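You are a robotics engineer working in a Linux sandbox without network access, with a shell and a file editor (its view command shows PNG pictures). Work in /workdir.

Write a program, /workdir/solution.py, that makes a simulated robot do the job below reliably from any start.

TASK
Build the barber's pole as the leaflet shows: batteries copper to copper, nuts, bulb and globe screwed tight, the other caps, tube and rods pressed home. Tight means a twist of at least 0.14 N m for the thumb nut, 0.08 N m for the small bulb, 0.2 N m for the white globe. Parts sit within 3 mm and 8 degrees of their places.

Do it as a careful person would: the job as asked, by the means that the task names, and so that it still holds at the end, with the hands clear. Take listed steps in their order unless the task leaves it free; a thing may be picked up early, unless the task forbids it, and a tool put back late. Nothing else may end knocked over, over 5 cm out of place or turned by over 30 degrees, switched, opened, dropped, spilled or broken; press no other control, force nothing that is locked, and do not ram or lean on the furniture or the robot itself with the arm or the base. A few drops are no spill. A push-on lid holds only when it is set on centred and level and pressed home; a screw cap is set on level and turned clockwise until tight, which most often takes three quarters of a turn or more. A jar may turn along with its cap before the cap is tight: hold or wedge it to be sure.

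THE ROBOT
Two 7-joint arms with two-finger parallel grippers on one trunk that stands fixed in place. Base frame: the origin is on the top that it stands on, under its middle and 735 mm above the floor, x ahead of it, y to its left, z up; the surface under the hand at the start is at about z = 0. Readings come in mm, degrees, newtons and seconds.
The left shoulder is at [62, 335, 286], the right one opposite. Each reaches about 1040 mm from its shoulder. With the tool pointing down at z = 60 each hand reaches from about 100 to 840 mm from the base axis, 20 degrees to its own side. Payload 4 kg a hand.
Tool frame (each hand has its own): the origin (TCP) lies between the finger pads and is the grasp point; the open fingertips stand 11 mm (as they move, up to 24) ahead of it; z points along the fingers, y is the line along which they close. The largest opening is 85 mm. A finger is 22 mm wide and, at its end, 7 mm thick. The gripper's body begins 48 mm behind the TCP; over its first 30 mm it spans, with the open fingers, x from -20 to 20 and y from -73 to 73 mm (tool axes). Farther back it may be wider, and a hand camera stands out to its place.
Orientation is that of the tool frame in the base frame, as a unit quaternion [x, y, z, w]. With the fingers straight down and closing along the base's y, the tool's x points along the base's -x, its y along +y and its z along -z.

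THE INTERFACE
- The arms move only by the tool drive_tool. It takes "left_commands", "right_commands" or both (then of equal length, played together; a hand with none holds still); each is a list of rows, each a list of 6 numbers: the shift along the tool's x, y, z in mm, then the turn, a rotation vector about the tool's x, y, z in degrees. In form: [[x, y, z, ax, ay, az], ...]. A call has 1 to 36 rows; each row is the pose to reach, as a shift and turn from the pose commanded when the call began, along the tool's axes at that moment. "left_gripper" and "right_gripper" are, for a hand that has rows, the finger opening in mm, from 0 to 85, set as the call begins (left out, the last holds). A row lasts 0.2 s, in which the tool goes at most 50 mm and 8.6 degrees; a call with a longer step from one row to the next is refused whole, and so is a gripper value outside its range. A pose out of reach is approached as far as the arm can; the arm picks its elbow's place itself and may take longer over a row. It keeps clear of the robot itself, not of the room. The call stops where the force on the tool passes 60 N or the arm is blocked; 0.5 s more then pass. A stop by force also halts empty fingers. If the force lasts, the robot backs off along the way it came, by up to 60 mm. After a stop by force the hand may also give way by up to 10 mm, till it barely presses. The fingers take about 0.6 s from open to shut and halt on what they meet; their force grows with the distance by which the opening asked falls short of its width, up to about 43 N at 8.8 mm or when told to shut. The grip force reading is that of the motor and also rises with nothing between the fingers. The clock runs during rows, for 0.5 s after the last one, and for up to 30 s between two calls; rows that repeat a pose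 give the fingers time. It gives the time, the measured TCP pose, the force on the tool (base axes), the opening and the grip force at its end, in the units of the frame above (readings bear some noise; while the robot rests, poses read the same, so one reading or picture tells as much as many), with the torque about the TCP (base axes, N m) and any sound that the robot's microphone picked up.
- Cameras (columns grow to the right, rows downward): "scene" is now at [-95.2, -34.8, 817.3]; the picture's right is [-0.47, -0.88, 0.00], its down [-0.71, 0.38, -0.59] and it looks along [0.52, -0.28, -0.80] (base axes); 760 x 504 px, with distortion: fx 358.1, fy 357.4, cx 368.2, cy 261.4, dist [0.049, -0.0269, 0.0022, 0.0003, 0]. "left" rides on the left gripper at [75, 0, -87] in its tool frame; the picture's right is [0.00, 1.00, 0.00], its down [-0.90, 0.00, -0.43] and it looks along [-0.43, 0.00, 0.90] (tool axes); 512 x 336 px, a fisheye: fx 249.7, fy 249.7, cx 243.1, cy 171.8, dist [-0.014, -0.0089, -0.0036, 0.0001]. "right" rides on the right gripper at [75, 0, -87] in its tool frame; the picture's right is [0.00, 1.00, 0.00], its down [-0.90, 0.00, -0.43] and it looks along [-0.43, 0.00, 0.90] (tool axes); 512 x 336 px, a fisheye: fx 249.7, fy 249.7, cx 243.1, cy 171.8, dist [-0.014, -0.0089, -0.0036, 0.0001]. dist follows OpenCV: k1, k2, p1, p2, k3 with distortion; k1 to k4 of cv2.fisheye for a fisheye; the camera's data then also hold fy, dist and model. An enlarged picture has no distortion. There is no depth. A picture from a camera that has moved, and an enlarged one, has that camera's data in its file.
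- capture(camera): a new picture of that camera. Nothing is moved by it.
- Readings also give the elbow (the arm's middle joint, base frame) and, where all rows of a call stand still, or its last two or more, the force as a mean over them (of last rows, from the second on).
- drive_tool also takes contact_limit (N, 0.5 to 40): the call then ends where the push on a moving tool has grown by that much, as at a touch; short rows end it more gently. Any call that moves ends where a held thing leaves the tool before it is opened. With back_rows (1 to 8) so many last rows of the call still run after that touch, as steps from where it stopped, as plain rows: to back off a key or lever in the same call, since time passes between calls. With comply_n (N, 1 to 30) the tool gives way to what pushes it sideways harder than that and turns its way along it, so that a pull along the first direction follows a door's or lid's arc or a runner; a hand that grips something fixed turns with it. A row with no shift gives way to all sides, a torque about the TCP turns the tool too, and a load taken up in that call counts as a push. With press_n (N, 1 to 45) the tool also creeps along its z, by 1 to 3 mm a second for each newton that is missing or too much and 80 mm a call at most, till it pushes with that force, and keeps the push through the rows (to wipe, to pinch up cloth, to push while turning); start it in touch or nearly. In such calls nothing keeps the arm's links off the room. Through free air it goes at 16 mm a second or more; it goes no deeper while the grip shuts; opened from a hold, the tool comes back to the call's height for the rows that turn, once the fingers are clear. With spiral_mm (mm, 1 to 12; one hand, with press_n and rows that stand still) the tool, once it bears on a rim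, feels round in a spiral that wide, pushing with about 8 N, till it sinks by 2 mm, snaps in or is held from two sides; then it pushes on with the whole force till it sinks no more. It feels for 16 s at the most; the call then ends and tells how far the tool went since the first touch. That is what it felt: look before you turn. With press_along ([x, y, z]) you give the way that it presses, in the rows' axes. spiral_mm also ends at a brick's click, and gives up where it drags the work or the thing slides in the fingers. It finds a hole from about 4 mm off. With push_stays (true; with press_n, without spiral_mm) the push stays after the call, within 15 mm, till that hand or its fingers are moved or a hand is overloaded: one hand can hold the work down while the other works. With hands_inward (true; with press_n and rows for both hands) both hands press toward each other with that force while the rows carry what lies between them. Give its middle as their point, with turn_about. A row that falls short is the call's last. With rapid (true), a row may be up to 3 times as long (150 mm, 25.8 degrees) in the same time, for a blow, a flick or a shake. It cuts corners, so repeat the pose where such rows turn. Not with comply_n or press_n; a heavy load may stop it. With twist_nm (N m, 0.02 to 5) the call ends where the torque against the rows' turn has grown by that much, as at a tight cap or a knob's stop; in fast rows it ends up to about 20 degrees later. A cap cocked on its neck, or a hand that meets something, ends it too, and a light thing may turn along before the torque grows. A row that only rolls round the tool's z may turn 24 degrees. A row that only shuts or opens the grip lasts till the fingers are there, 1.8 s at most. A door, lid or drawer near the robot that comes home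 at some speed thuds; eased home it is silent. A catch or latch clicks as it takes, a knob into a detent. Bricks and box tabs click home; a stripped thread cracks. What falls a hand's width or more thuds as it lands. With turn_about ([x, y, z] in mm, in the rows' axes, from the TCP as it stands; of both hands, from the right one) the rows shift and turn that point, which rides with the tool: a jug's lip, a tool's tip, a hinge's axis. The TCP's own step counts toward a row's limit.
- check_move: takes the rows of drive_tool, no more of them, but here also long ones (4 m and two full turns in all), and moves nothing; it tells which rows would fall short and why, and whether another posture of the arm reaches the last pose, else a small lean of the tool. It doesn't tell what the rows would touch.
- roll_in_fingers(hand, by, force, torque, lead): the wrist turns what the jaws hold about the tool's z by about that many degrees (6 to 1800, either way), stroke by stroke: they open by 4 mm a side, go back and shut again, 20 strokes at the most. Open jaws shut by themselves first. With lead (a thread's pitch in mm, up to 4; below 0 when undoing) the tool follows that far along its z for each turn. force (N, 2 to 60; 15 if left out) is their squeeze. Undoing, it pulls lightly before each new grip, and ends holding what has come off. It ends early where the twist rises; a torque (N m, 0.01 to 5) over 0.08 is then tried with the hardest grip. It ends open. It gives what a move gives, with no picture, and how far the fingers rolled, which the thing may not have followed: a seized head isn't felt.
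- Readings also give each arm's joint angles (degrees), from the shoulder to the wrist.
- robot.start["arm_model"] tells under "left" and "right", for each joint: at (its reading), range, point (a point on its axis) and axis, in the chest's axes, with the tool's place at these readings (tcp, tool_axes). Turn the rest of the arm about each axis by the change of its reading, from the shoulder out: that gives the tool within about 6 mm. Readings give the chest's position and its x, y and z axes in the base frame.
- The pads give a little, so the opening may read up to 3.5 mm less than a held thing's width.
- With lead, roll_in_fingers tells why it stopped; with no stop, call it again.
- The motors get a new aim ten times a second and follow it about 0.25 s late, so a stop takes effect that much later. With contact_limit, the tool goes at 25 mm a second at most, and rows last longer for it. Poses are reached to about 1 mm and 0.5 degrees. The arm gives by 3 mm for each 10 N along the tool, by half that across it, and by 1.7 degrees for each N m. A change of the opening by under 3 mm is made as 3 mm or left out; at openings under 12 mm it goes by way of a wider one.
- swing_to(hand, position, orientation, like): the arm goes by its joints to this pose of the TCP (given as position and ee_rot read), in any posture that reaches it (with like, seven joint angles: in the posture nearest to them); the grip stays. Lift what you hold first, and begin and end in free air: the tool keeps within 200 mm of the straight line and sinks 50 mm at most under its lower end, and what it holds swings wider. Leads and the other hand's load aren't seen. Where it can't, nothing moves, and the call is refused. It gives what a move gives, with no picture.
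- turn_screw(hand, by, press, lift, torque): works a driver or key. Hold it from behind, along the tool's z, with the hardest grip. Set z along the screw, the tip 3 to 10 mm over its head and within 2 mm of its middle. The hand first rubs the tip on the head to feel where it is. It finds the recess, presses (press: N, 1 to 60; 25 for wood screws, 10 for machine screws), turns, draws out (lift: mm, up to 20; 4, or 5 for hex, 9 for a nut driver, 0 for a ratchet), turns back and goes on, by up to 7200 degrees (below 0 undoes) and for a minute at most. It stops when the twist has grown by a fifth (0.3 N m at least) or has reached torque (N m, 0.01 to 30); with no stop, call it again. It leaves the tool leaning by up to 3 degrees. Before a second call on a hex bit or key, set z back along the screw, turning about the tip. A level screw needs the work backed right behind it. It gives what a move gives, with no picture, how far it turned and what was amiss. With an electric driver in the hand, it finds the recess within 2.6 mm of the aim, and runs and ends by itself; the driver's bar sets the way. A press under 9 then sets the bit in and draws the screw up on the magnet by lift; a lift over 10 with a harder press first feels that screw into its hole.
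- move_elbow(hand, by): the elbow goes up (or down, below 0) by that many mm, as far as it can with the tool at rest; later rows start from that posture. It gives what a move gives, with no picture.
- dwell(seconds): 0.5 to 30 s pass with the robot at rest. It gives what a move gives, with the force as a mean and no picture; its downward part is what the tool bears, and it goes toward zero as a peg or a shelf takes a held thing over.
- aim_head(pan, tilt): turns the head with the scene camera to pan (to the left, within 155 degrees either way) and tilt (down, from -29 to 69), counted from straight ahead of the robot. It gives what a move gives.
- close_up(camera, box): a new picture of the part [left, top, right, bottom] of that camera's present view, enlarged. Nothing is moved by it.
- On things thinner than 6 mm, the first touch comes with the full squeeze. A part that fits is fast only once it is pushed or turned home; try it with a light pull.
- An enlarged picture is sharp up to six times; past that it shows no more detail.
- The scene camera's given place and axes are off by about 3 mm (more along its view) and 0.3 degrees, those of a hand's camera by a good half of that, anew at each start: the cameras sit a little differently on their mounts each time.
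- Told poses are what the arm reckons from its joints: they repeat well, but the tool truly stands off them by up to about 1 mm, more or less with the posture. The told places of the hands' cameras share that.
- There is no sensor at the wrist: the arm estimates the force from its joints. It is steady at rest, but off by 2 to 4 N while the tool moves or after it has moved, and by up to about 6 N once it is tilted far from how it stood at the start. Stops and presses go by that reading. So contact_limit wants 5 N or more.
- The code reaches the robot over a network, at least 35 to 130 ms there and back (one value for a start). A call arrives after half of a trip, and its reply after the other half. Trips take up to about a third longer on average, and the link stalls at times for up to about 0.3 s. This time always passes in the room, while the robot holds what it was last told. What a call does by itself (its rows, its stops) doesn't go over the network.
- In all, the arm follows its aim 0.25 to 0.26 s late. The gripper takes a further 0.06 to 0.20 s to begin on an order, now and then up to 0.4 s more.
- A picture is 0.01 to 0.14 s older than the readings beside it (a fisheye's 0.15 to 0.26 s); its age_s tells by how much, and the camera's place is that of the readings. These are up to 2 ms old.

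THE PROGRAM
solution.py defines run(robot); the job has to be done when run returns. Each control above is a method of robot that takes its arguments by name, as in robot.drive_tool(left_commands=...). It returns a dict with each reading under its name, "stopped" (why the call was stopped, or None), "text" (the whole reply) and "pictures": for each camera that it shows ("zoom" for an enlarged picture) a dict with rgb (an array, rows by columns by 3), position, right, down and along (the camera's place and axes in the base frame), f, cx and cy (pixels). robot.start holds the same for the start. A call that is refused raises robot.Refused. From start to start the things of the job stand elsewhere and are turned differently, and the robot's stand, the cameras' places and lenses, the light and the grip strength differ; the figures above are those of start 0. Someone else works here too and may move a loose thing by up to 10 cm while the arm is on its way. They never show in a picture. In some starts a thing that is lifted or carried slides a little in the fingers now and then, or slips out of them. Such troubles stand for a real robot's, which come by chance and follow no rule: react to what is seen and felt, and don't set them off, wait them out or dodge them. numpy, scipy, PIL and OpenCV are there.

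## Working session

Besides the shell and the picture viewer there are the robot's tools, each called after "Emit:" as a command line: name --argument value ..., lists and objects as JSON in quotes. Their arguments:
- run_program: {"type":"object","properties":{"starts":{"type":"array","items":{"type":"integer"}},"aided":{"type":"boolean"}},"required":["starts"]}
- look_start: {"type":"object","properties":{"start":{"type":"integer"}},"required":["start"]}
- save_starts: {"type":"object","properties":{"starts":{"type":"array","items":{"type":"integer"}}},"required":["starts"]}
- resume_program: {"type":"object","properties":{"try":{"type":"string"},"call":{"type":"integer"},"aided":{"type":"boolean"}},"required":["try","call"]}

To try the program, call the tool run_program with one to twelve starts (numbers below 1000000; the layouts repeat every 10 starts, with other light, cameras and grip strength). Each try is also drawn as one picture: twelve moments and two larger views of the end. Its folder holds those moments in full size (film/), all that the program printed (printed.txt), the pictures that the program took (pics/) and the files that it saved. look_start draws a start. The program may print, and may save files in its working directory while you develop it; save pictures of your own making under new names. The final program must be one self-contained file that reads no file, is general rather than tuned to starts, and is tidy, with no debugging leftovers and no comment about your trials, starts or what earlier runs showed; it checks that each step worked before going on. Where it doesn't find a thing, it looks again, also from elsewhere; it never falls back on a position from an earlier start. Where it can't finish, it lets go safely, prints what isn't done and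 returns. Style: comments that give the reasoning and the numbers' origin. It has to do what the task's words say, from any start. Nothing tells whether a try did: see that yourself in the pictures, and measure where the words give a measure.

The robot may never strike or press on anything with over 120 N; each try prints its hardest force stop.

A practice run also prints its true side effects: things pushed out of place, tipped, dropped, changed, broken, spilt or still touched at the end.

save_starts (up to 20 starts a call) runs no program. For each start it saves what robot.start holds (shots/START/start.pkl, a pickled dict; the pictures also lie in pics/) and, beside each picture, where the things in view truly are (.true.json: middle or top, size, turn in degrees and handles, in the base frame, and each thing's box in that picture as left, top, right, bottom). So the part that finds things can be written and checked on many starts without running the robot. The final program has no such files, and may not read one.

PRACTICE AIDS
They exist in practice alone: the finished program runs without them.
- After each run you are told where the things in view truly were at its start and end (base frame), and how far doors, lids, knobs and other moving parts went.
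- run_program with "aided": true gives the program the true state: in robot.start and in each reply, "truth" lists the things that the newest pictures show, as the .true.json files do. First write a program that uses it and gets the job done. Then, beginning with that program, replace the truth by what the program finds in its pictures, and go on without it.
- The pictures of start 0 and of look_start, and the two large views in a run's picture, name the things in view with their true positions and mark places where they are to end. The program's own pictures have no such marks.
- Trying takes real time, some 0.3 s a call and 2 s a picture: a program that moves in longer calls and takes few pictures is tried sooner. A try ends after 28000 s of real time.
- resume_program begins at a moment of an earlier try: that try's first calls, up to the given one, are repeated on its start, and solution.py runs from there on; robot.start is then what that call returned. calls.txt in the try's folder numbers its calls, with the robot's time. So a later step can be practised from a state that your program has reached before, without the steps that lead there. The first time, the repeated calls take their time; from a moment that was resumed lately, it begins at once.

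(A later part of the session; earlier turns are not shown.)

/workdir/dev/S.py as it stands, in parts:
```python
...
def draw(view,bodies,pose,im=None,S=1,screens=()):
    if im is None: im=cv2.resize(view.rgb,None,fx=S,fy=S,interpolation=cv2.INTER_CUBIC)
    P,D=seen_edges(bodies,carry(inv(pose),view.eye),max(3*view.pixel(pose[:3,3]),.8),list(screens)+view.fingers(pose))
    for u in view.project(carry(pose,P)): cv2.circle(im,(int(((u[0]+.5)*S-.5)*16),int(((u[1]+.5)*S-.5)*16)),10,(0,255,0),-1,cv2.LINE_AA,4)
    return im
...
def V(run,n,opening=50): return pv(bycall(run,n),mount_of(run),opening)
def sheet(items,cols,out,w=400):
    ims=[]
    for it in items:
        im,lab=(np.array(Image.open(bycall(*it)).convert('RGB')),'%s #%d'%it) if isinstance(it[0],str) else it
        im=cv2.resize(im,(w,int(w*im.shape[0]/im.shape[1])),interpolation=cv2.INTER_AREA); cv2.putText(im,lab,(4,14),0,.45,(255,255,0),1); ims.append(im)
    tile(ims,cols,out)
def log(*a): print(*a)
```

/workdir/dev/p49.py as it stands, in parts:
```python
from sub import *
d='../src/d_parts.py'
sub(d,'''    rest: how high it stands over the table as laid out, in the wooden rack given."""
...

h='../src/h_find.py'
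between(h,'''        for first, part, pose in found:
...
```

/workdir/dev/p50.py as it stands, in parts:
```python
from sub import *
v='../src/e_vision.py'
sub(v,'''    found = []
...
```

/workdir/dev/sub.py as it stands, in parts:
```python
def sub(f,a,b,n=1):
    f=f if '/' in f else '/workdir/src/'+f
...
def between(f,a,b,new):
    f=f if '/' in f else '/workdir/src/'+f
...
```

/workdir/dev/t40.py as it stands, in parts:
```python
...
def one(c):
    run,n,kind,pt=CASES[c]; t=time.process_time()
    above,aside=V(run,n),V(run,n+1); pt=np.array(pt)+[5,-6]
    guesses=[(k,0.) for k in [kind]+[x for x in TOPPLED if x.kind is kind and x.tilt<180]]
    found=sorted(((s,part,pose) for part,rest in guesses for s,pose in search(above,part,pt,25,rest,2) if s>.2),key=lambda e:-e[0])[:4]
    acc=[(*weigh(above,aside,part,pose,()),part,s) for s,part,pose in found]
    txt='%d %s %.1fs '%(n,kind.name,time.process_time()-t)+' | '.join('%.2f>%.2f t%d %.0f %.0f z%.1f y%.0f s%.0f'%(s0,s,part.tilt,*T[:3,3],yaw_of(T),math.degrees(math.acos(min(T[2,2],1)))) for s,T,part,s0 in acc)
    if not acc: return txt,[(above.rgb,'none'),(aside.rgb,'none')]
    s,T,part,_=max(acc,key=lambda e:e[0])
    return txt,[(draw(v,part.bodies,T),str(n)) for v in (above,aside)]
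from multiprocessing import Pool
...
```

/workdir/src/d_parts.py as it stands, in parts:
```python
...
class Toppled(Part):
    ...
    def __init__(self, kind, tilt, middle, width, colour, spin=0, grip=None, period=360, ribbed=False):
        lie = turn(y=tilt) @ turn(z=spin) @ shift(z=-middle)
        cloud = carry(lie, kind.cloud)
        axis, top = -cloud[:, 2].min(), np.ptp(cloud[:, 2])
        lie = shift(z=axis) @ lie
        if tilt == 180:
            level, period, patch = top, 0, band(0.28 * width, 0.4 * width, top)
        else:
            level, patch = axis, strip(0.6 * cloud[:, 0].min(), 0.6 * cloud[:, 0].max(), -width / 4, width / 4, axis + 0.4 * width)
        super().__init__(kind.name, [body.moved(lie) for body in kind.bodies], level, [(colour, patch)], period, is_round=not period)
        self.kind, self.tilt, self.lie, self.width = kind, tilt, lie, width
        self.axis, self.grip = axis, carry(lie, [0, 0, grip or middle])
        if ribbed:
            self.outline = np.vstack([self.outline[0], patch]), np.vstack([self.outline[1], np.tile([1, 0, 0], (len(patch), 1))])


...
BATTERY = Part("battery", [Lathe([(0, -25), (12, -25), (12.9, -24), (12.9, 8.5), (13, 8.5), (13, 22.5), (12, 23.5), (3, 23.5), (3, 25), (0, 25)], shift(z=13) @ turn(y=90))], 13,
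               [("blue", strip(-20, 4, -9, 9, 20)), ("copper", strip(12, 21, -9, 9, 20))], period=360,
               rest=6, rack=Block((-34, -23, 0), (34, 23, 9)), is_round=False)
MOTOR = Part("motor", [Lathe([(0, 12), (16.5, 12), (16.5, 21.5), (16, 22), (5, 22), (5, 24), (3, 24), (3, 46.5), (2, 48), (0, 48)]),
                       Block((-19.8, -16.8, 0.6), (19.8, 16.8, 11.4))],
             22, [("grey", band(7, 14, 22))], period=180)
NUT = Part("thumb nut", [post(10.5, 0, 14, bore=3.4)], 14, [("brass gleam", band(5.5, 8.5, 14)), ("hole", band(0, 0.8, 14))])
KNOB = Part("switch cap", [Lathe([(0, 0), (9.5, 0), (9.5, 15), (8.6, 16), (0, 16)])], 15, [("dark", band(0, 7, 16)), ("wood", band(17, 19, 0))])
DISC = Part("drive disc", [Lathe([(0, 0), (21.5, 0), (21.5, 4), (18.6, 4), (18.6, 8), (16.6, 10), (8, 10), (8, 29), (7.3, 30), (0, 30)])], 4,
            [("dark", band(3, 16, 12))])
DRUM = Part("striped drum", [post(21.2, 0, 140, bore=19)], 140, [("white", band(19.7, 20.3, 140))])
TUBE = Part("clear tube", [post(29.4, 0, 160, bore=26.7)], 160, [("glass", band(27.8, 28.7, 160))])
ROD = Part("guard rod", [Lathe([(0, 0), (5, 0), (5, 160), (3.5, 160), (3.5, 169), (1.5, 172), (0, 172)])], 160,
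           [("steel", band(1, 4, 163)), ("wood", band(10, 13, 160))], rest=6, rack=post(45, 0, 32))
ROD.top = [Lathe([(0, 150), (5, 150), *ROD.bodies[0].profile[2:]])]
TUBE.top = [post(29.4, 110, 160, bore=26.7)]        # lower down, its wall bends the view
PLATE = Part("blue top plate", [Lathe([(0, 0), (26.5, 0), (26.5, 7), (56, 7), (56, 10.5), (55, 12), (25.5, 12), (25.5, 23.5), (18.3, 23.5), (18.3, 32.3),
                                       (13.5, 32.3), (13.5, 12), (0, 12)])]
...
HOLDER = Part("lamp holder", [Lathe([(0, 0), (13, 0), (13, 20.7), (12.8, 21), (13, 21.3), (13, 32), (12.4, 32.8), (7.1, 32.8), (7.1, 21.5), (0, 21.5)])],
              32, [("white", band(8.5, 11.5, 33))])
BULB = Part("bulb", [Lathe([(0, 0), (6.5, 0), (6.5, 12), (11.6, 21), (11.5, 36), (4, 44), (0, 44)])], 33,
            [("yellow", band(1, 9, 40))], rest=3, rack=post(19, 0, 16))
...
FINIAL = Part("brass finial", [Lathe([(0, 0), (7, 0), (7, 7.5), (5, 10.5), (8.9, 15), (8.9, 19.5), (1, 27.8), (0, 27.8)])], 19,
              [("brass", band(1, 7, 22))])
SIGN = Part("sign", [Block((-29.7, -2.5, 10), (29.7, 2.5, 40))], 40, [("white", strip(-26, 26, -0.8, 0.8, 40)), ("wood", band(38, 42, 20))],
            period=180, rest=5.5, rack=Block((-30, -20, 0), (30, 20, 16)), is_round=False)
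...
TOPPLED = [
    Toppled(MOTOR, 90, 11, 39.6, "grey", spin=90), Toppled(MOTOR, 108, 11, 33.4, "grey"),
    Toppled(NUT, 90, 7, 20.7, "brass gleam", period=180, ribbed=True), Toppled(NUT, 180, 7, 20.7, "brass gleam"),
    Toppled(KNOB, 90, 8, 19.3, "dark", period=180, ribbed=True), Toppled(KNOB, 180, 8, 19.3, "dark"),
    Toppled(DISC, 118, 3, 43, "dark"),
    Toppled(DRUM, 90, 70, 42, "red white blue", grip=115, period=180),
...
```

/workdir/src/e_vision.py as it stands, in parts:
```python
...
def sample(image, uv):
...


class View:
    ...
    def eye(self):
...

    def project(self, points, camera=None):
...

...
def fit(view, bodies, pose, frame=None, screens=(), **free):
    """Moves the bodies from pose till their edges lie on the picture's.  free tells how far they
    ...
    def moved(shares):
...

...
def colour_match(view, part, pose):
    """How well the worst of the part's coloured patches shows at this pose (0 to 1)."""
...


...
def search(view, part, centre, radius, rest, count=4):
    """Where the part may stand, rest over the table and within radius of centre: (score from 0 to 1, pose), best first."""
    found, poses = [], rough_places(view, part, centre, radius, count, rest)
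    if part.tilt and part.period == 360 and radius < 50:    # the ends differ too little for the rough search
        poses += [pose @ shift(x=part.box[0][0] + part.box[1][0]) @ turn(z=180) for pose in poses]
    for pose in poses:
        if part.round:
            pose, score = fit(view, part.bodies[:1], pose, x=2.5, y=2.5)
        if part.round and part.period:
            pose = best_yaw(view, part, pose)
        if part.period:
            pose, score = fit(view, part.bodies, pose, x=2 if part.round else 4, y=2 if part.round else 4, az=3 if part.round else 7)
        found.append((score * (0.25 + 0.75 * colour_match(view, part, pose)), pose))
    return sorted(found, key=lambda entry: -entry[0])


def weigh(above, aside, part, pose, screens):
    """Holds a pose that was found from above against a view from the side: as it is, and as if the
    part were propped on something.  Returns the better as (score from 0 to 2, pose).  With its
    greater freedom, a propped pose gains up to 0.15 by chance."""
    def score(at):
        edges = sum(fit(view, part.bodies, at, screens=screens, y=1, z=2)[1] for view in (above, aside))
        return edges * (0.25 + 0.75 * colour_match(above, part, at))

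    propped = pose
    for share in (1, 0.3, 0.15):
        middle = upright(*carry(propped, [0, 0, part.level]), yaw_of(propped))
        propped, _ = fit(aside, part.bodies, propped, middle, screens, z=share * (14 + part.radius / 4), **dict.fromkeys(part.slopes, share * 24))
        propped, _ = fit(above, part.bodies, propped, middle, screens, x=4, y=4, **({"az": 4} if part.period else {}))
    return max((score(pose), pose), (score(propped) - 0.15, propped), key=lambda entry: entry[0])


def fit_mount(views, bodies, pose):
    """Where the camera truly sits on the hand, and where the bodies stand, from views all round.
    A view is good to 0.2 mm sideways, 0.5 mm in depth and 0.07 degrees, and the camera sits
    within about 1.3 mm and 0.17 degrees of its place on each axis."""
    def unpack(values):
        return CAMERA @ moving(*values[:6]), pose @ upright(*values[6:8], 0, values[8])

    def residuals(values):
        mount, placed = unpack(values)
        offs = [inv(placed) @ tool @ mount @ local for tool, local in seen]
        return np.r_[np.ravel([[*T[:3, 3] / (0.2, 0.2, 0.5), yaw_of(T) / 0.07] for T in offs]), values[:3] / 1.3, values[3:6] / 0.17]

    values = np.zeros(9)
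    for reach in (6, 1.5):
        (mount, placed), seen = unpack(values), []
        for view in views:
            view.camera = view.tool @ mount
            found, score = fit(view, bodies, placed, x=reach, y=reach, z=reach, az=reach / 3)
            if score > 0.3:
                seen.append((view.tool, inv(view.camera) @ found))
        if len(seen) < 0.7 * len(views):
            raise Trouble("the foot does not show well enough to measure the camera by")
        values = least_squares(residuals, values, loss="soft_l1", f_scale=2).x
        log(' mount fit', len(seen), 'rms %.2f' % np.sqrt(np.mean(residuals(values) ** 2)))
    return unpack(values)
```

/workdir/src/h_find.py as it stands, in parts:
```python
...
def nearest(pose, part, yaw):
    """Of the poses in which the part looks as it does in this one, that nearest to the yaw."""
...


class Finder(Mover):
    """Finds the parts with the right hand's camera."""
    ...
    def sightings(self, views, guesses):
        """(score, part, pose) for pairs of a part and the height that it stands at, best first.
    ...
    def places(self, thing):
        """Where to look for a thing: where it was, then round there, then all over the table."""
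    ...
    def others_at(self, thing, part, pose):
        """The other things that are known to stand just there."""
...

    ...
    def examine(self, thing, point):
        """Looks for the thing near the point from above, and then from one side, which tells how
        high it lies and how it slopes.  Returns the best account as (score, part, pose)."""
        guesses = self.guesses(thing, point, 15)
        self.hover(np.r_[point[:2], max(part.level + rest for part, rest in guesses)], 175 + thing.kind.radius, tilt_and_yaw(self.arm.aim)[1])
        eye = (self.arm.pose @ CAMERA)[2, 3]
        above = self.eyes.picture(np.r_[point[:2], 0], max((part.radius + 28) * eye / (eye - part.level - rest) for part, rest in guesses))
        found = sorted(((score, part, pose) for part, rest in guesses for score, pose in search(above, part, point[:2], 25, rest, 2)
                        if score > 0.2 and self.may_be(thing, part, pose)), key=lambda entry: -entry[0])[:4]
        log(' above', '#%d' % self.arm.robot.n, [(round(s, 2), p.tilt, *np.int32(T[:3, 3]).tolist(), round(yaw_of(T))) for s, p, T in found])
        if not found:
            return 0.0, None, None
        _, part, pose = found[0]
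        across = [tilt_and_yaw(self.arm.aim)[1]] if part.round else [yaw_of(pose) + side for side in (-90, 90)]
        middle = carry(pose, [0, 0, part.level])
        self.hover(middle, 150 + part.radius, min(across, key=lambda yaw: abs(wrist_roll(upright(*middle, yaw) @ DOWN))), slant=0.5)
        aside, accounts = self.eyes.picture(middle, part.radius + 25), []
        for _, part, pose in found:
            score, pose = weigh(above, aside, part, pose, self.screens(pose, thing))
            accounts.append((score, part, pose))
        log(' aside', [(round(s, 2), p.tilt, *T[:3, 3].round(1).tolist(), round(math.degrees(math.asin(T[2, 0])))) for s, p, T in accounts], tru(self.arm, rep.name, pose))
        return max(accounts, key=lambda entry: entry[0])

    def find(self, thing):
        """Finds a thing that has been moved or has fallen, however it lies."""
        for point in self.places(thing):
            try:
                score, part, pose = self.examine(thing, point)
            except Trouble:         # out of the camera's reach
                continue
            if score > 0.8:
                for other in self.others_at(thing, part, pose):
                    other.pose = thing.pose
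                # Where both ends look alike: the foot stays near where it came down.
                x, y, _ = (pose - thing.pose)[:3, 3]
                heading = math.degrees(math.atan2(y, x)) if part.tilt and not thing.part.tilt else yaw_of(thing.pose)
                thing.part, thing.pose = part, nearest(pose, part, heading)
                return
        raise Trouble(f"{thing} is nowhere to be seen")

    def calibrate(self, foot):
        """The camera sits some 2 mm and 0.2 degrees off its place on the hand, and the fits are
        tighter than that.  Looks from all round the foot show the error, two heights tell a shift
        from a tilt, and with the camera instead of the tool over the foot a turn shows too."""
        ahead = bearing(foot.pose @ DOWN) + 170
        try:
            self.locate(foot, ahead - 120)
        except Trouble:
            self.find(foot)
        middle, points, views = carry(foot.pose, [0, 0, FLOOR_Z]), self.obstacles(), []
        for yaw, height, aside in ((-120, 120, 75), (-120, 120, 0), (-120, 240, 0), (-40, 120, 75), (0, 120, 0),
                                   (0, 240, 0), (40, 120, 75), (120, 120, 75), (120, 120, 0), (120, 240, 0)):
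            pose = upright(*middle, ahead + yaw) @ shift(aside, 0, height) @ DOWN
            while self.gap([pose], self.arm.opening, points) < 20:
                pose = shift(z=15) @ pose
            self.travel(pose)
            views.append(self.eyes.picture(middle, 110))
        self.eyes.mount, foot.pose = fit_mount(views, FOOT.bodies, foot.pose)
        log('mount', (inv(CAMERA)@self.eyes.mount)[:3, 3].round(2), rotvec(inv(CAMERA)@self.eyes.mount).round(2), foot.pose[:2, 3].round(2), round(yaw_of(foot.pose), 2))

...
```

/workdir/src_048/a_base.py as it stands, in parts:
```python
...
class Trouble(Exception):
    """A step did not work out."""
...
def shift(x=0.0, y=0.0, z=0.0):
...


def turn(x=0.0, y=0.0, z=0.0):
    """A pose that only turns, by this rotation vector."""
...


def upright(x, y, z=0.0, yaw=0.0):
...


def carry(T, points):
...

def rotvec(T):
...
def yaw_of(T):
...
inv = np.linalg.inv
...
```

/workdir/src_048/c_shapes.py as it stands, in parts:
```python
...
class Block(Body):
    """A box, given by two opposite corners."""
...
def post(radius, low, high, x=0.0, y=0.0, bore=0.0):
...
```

View /workdir/pics/a.png

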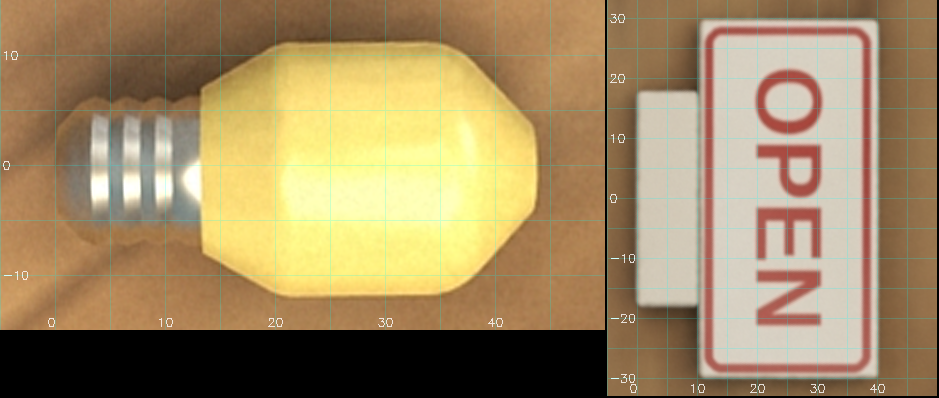

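View /workdir/pics/b.png

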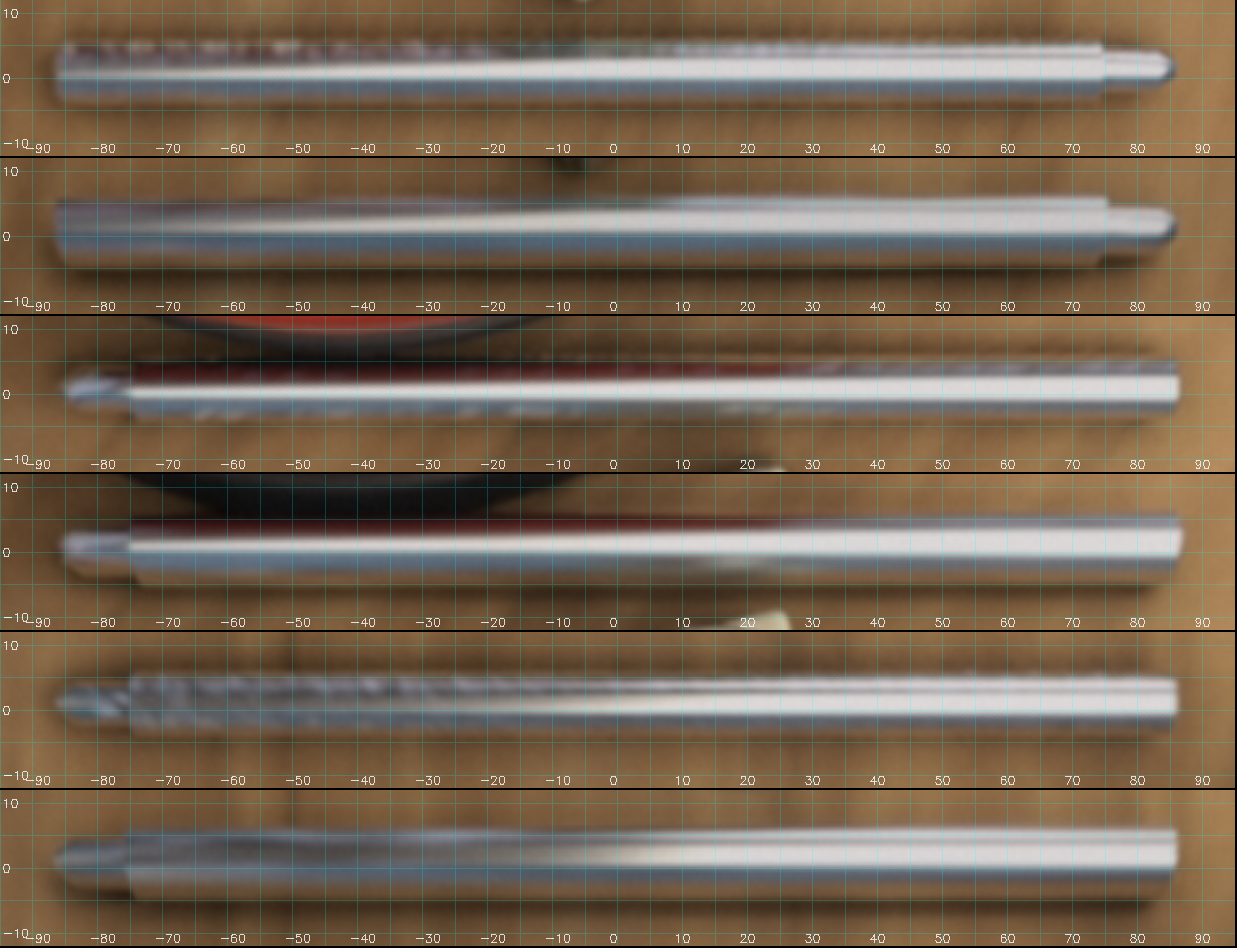

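```bash
cd /workdir/dev; cat > p51.py <<'E'
from sub import *
d='../src/d_parts.py'
sub(d,'[(0, 0), (6.5, 0), (6.5, 12), (11.6, 21), (11.5, 36), (4, 44), (0, 44)]','[(0, 0), (3.7, 0), (6.5, 3), (6.5, 13.3), (7.5, 13.3), (11.5, 20.5), (11.5, 35), (10.3, 37.7), (4, 43.8), (0, 43.8)]')
sub(d,'[Block((-29.7, -2.5, 10), (29.7, 2.5, 40))], 40','[Block((-29.7, -2.5, 10), (29.7, 2.5, 40)), Block((-18, -2.4, 0), (18, 2.4, 10))], 40')
sub(d,'''TUBE.top = [post(29.4, 110, 160, bore=26.7)]        # lower down, its wall bends the view
''','''TUBE.top = [post(29.4, 110, 160, bore=26.7)]        # lower down, its wall bends the view
''')
sub(d,'''
KIT = {''','''SIGN.top = SIGN.bodies[:1]

KIT = {''')
sub(d,'''        if ribbed:
''','''        if kind is ROD:
            self.top = [body.moved(lie) for body in kind.top]
        if ribbed:
''')
v='../src/e_vision.py'
sub(v,'''        edges = sum(fit(view, part.bodies, at, screens=screens, y=1, z=2)[1] for view in (above, aside))
        return edges * (0.25 + 0.75 * colour_match(above, part, at))
''','''        edges = np.mean([fit(view, bodies, at, screens=screens, x=1.5, y=1.5)[1] for view in (above, aside)
                         for bodies in ([part.bodies, part.top] if part.tilt else [part.bodies])])
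        return edges * (0.25 + 0.75 * colour_match(above, part, at))
''')
sub(v,'''(score from 0 to 2, pose).  With its
    greater freedom, a propped pose gains up to 0.15 by chance."""''','''(score from 0 to 1, pose).  With its
    greater freedom, a propped pose gains up to 0.07 by chance."""''')
sub(v,'score(propped) - 0.15','score(propped) - 0.07')
E
PYTHONPATH=. python p51.py; python t40.py 104 121 135 108 138 273 291 309 84 127; python - <<'E'
from S import *
p='048_start65'
above,aside=V(p,127),V(p,128); part=BATTERY
pose=search(above,part,np.array([756,-431]),25,0,2)[0][1]
propped=pose
for share in (1,.3,.15):
    middle = upright(*carry(propped, [0, 0, part.level]), yaw_of(propped))
    propped, s = fit(aside, part.bodies, propped, middle, (), z=share * (14 + part.radius / 4), **dict.fromkeys(part.slopes, share * 24)); print(round(s,2),propped[:3,3].round(1),rotvec(inv(pose)@propped).round(1))
    propped, s = fit(above, part.bodies, propped, middle, (), x=4, y=4, **({"az": 4} if part.period else {})); print(round(s,2),propped[:3,3].round(1),rotvec(inv(pose)@propped).round(1))
E
```

```text
104 bulb 2.0s 0.58>0.57 t90 449 -33 z0.0 y99 s0 | 0.30>0.28 t0 449 -33 z0.0 y0 s0 | 0.22>0.21 t90 451 -39 z0.0 y109 s0 | 0.21>0.23 t0 453 -26 z0.0 y0 s0
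121 bulb 2.2s 0.56>0.58 t90 683 -311 z-0.9 y-80 s2 | 0.33>0.29 t0 684 -310 z0.0 y0 s0 | 0.21>0.28 t90 682 -307 z0.0 y100 s0 | 0.21>0.24 t0 685 -319 z-6.7 y1 s6
135 bulb 1.0s 0.80>0.81 t0 684 -312 z0.0 y0 s0
108 sign 2.6s 0.69>0.68 t90 620 -244 z0.0 y40 s0 | 0.36>0.36 t90 616 -248 z0.0 y-140 s0 | 0.27>0.27 t90 609 -230 z0.0 y39 s0 | 0.23>0.23 t0 624 -233 z0.0 y130 s0
138 sign 1.7s 0.93>0.86 t0 645 -298 z0.0 y171 s0 | 0.43>0.34 t0 626 -295 z0.0 y171 s0
273 guard rod 1.3s 0.45>0.37 t90 579 -168 z0.0 y-120 s0 | 0.45>0.39 t90 579 -169 z0.0 y60 s0
291 guard rod 1.1s 0.26>0.26 t90 508 -165 z-7.6 y84 s1 | 0.26>0.20 t90 505 -162 z0.0 y-96 s0
309 guard rod 1.3s 0.50>0.39 t90 191 -183 z0.0 y-132 s0 | 0.44>0.36 t90 189 -185 z0.0 y48 s0
84 battery 1.1s 0.40>0.50 t0 757 -432 z4.4 y135 s11
127 battery 1.1s 0.39>0.34 t0 755 -428 z0.0 y135 s0
0.31 [ 7.544e+02 -4.283e+02  4.000e-01] [ 0.  -0.6  0. ]
0.41 [ 7.543e+02 -4.282e+02  4.000e-01] [ 0.  -0.6  0.1]
0.31 [ 7.542e+02 -4.281e+02  5.000e-01] [ 0.  -1.1  0.1]
0.41 [ 7.542e+02 -4.280e+02  5.000e-01] [-0.  -1.1 -0. ]
0.3 [ 7.541e+02 -4.279e+02  4.000e-01] [-0.  -1.7 -0. ]
0.4 [ 7.540e+02 -4.279e+02  4.000e-01] [-0.  -1.7 -0.2]
```

```bash
cd /workdir/dev; python - <<'E'
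from S import *
p='048_start65'
ims=[]
for n in (127,170):
  above,aside=V(p,n),V(p,n+1); part=BATTERY
  pose=search(above,part,np.array([756,-431]),25,0,2)[0][1]
  T=upright(756,-431,18,135)@turn(y=19)@shift(z=-13)
  print(aside.eye.round(),above.eye.round(), fit(aside,part.bodies,T,x=2,y=2)[1],fit(above,part.bodies,T,x=2,y=2)[1])
  ims+=[(draw(v,part.bodies,P),'') for P in (pose,T) for v in (above,aside)]
sheet(ims,4,'/workdir/pics/a.png',380)
E
```

```text
[ 819. -364.  194.] [ 754. -429.  219.] 0.5130876982772307 0.5490713246304619
[ 818. -365.  193.] [ 752. -429.  220.] 0.5118113864994303 0.5491017954361448
```

View /workdir/pics/a.png

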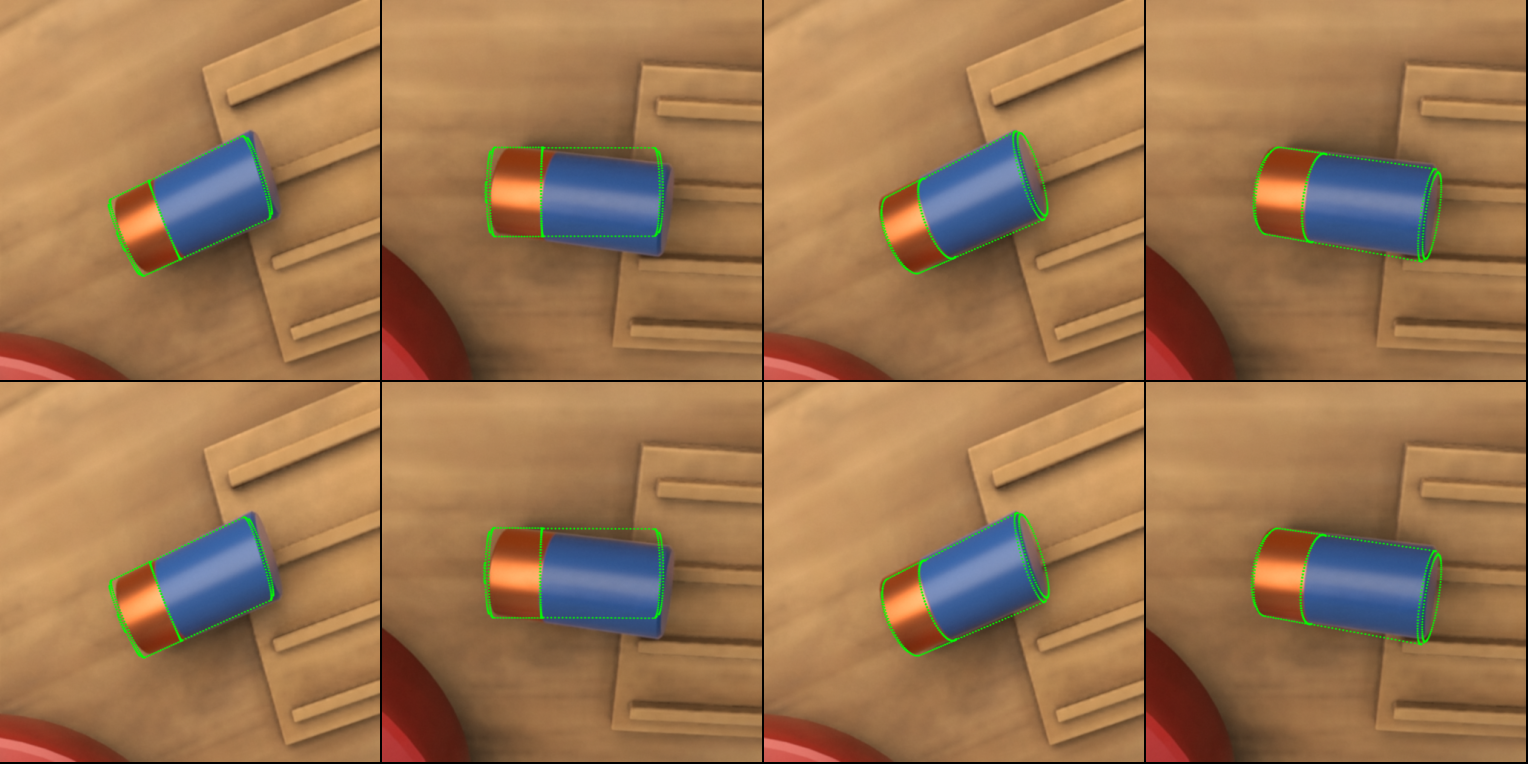

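```bash
cd /workdir/dev; cat > p52.py <<'E'
from sub import *
d='../src/d_parts.py'
sub(d,'''        if kind is ROD:
            self.top = [body.moved(lie) for body in kind.top]
''','')
sub(d,'''        if ribbed:
''','''        self.reverse = shift(x=self.box[0][0] + self.box[1][0]) @ turn(z=180)       # end for end
        if ribbed:
''')
v='../src/e_vision.py'
sub(v,'pose @ shift(x=part.box[0][0] + part.box[1][0]) @ turn(z=180) for','pose @ part.reverse for')
sub(v,'''        edges = np.mean([fit(view, bodies, at, screens=screens, x=1.5, y=1.5)[1] for view in (above, aside)
                         for bodies in ([part.bodies, part.top] if part.tilt else [part.bodies])])
''','''        edges = np.mean([fit(view, part.bodies, at, screens=screens, x=1.5, y=1.5)[1] for view in (above, aside)])
''')
sub(v,'middle, screens, z=share * (14 + part.radius / 4), **dict','middle, screens, x=3, z=share * (14 + part.radius / 4),\n                         **dict')
sub(v,'''def fit_mount(''','''def shoulder_shows(views, part, pose):
    """A lying rod mirrors its surroundings in even stripes, which break only where its tip begins.
    How much they differ between 6 mm before that place and 6 mm after it."""
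    cuts = carry(pose, [[(x, y, part.axis) for y in np.linspace(-5, 5, 21)] for x in carry(part.lie, [(0, 0, 154), (0, 0, 166)])[:, 0]])
    return sum(np.ptp(sample(view.shades, view.project(cuts)), axis=0).mean() for view in views)


def fit_mount(''')
h='../src/h_find.py'
sub(h,'''        return max(accounts, key=lambda entry: entry[0])
''','''        score, part, pose = max(accounts, key=lambda entry: entry[0])
        if part.tilt and part.kind is ROD:
            log(' ends', [round(float(shoulder_shows((above, aside), part, T)), 3) for T in (pose, pose @ part.reverse)])
            pose = max(pose, pose @ part.reverse, key=lambda way: shoulder_shows((above, aside), part, way))
        return score, part, pose
''')
between(h,'''        for point in self.places(thing):
            try:''','''    def calibrate''','''        best = 0.0, None, None
        for point in self.places(thing):
            with contextlib.suppress(Trouble):      # a place may be out of the camera's reach
                best = max(best, self.examine(thing, point), key=lambda entry: entry[0])
            if best[0] > 0.4:       # less is taken only for want of anything better
                break
        score, part, pose = best
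        if score < 0.24:
            raise Trouble(f"{thing} is nowhere to be seen")
        for other in self.others_at(thing, part, pose):
            other.pose = thing.pose
        # Where both ends look alike: the foot stays near where it came down.
        x, y, _ = (pose - thing.pose)[:3, 3]
        heading = math.degrees(math.atan2(y, x)) if part.tilt and not thing.part.tilt else yaw_of(thing.pose)
        thing.part, thing.pose = part, nearest(pose, part, heading)

''')
E
PYTHONPATH=. python p52.py; sed -i "s/^    return txt,\[(draw/    if kind is ROD: txt+=' ends %s'%[[round(float(shoulder_shows([v],part,P)),3) for v in (above,aside)] for P in (T,T@part.reverse)]\n    return txt,[(draw/" t40.py; python t40.py | cut -c1-170
```

```text
79 thumb nut 1.8s 0.67>0.65 t90 585 -160 z0.0 y105 s0 | 0.39>0.34 t90 579 -162 z0.0 y105 s0 | 0.27>0.24 t0 584 -164 z0.0 y0 s0
104 bulb 2.4s 0.58>0.60 t90 449 -34 z-0.9 y98 s3 | 0.30>0.28 t0 449 -33 z0.0 y0 s0 | 0.22>0.48 t90 450 -35 z-2.7 y98 s8 | 0.21>0.34 t0 437 -30 z-20.3 y-2 s22
121 bulb 2.5s 0.56>0.59 t90 683 -311 z-0.9 y-81 s3 | 0.33>0.29 t0 680 -308 z-12.0 y1 s8 | 0.21>0.28 t90 682 -307 z0.0 y100 s0 | 0.21>0.19 t0 683 -318 z0.0 y0 s0
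135 bulb 1.1s 0.80>0.81 t0 684 -312 z0.0 y0 s0
179 switch cap 2.2s 0.64>0.66 t90 480 -21 z0.0 y140 s0 | 0.48>0.47 t0 481 -19 z0.0 y0 s0 | 0.47>0.41 t0 477 -25 z0.0 y0 s0 | 0.33>0.33 t90 476 -25 z0.0 y141 s0
198 switch cap 2.2s 0.72>0.67 t90 668 -375 z0.0 y169 s0 | 0.48>0.50 t0 668 -378 z0.0 y0 s0 | 0.46>0.40 t90 667 -379 z0.0 y170 s0 | 0.42>0.47 t0 668 -372 z0.0 y0 s0
241 switch cap 1.8s 0.74>0.68 t90 666 -372 z0.0 y169 s0 | 0.47>0.43 t90 667 -368 z0.0 y170 s0 | 0.43>0.42 t0 666 -376 z0.0 y0 s0 | 0.41>0.47 t0 666 -370 z0.0 y0 s0
307 drive disc 3.5s 0.75>0.69 t0 461 3 z0.0 y0 s0 | 0.32>0.29 t118 457 -2 z0.0 y31 s0 | 0.27>0.38 t118 472 4 z-17.3 y-172 s25 | 0.20>0.32 t118 465 1 z-25.8 y-37 s0
368 brass finial 2.1s 0.55>0.56 t83 433 -58 z0.0 y115 s0 | 0.45>0.37 t0 431 -55 z0.0 y0 s0 | 0.24>0.25 t0 434 -69 z0.0 y0 s0
381 brass finial 1.7s 0.87>0.85 t0 433 -53 z0.0 y0 s0 | 0.24>0.22 t83 436 -53 z0.0 y-175 s0
108 sign 3.2s 0.69>0.68 t90 620 -244 z0.0 y40 s0 | 0.36>0.36 t90 616 -248 z0.0 y-140 s0 | 0.27>0.27 t90 609 -230 z0.0 y39 s0 | 0.23>0.23 t0 624 -233 z0.0 y130 s0
138 sign 2.3s 0.93>0.86 t0 645 -298 z0.0 y171 s0 | 0.43>0.34 t0 626 -295 z0.0 y171 s0
194 lamp holder 3.8s 0.65>0.67 t90 490 -85 z0.0 y78 s0 | 0.46>0.45 t90 490 -83 z0.0 y-102 s0 | 0.32>0.34 t90 488 -94 z0.0 y-102 s0 | 0.28>0.28 t90 487 -97 z0.0 y78 s0
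209 lamp holder 3.8s 0.66>0.67 t90 644 -262 z0.0 y99 s0 | 0.43>0.45 t90 644 -262 z0.0 y-80 s0 | 0.32>0.33 t90 646 -273 z0.0 y-80 s0 | 0.28>0.27 t90 646 -274 z0.0 y100 s0
223 lamp holder 1.9s 0.71>0.77 t0 644 -261 z0.0 y0 s0
273 guard rod 1.5s 0.45>0.46 t90 579 -169 z0.2 y-120 s2 | 0.45>0.48 t90 579 -169 z0.0 y60 s0 ends [[0.11, 0.086], [0.056, 0.059]]
291 guard rod 1.3s 0.26>0.37 t90 508 -160 z-7.6 y84 s1 | 0.26>0.26 t90 505 -162 z0.0 y-96 s0 ends [[0.028, 0.082], [0.08, 0.04]]
309 guard rod 1.4s 0.50>0.53 t90 191 -183 z0.0 y-132 s0 | 0.44>0.49 t90 189 -185 z0.0 y48 s0 ends [[0.099, 0.127], [0.011, 0.013]]
84 battery 1.5s 0.40>0.65 t0 758 -433 z4.3 y135 s15
127 battery 1.5s 0.39>0.57 t0 758 -433 z4.7 y135 s15
```

```bash
cd /workdir/dev; cat > p53.py <<'E'
from sub import *
v='../src/e_vision.py'
sub(v,'''    return max((score(pose), pose), (score(propped) - 0.07, propped), key=lambda entry: entry[0])
''','''    sunk = carry(propped, part.cloud)[:, 2].min() < -4
    return max((score(pose), pose), (0 if sunk else score(propped) - 0.07, propped), key=lambda entry: entry[0])
''')
E
PYTHONPATH=. python p53.py; cat > t41.py <<'E'
from S import *
r='048_start62'; q='048_start64'; p='048_start65'
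CASES=[(r,77,NUT,(586,-160)),(r,102,BULB,(449,-32)),(r,177,KNOB,(480,-21)),(r,305,DISC,(461,3)),(r,342,TUBE,(603,-377)),(r,366,FINIAL,(433,-57)),
(q,80,ROD,(580,-168)),(q,106,SIGN,(618,-247)),(q,169,DRUM,(561,-275)),(q,192,HOLDER,(490,-84)),(q,251,MOTOR,(545,-155)),(q,271,ROD,(509,-165)),(q,289,ROD,(189,-183)),(q,307,ROD,(307,-286))]
def one(c):
    run,n,kind,pt=CASES[c]; t=time.process_time()
    v=V(run,n)
    guesses=[(k,0.) for k in [kind]+[x for x in TOPPLED if x.kind is kind and x.tilt<180]]
    f=Finder.sightings(None,[v],guesses)
    return '%d %s %s %.1fs '%(n,kind.name,pt,time.process_time()-t)+' | '.join('%.2f t%d %.0f %.0f y%.0f'%(s,part.tilt,*T[:2,3],yaw_of(T)) for s,part,T in f)
from multiprocessing import Pool
if __name__=='__main__':
    for t in Pool(2).map(one,range(len(CASES)),1): print(t)
E
python t41.py
```

```text
77 thumb nut (586, -160) 0.4s 0.79 t0 673 -192 y0 | 0.54 t90 586 -159 y99 | 0.48 t90 581 -160 y98 | 0.39 t90 672 -188 y144
102 bulb (449, -32) 0.5s 0.45 t90 449 -33 y98 | 0.37 t0 452 -29 y0 | 0.37 t0 452 -38 y0
177 switch cap (480, -21) 0.3s 0.76 t90 479 -20 y143 | 0.56 t0 478 -21 y0 | 0.37 t90 477 -24 y138 | 0.36 t0 482 -15 y0 | 0.34 t0 482 -24 y0
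305 drive disc (461, 3) 0.5s 0.78 t0 460 3 y0
342 clear tube (603, -377) 0.6s 0.74 t90 603 -377 y23 | 0.31 t90 655 -183 y135
366 brass finial (433, -57) 0.4s 0.46 t0 437 -69 y0 | 0.42 t0 576 -162 y0 | 0.35 t83 433 -58 y115 | 0.35 t83 435 -65 y-75 | 0.30 t0 587 -158 y0
80 guard rod (580, -168) 1.0s 0.48 t90 575 -168 y61 | 0.35 t90 723 -169 y-45 | 0.34 t90 686 -132 y-45 | 0.33 t90 794 -239 y135
106 sign (618, -247) 0.6s 0.59 t90 620 -244 y40 | 0.30 t0 609 -137 y61
169 striped drum (561, -275) 0.6s 0.71 t90 560 -277 y15 | 0.36 t90 488 -543 y137 | 0.32 t90 512 -290 y15
192 lamp holder (490, -84) 0.6s 0.55 t0 549 -118 y0 | 0.55 t90 490 -84 y78 | 0.54 t0 550 -119 y0 | 0.36 t90 488 -95 y-103 | 0.34 t90 556 -117 y-56 | 0.31 t0 491 -93 y0
251 motor (545, -155) 0.9s 0.69 t0 545 -154 y10 | 0.33 t108 552 -153 y8
271 guard rod (509, -165) 0.9s 0.67 t90 576 -167 y61 | 0.58 t90 364 -404 y137 | 0.56 t90 511 -164 y-96 | 0.33 t90 603 -117 y-119
289 guard rod (189, -183) 0.9s 0.57 t90 252 -379 y-134 | 0.48 t90 193 -177 y-132 | 0.47 t90 221 -411 y46 | 0.42 t90 369 -410 y137 | 0.38 t90 321 -366 y-43 | 0.37 t90 505 -164 y-96
307 guard rod (307, -286) 0.9s 0.51 t90 227 -389 y-141 | 0.47 t90 193 -181 y-134 | 0.46 t90 347 -394 y-43 | 0.37 t90 385 -429 y137 | 0.36 t90 182 -422 y37 | 0.33 t0 304 -284 y0 | 0.31 t90 141 -454 y38
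```

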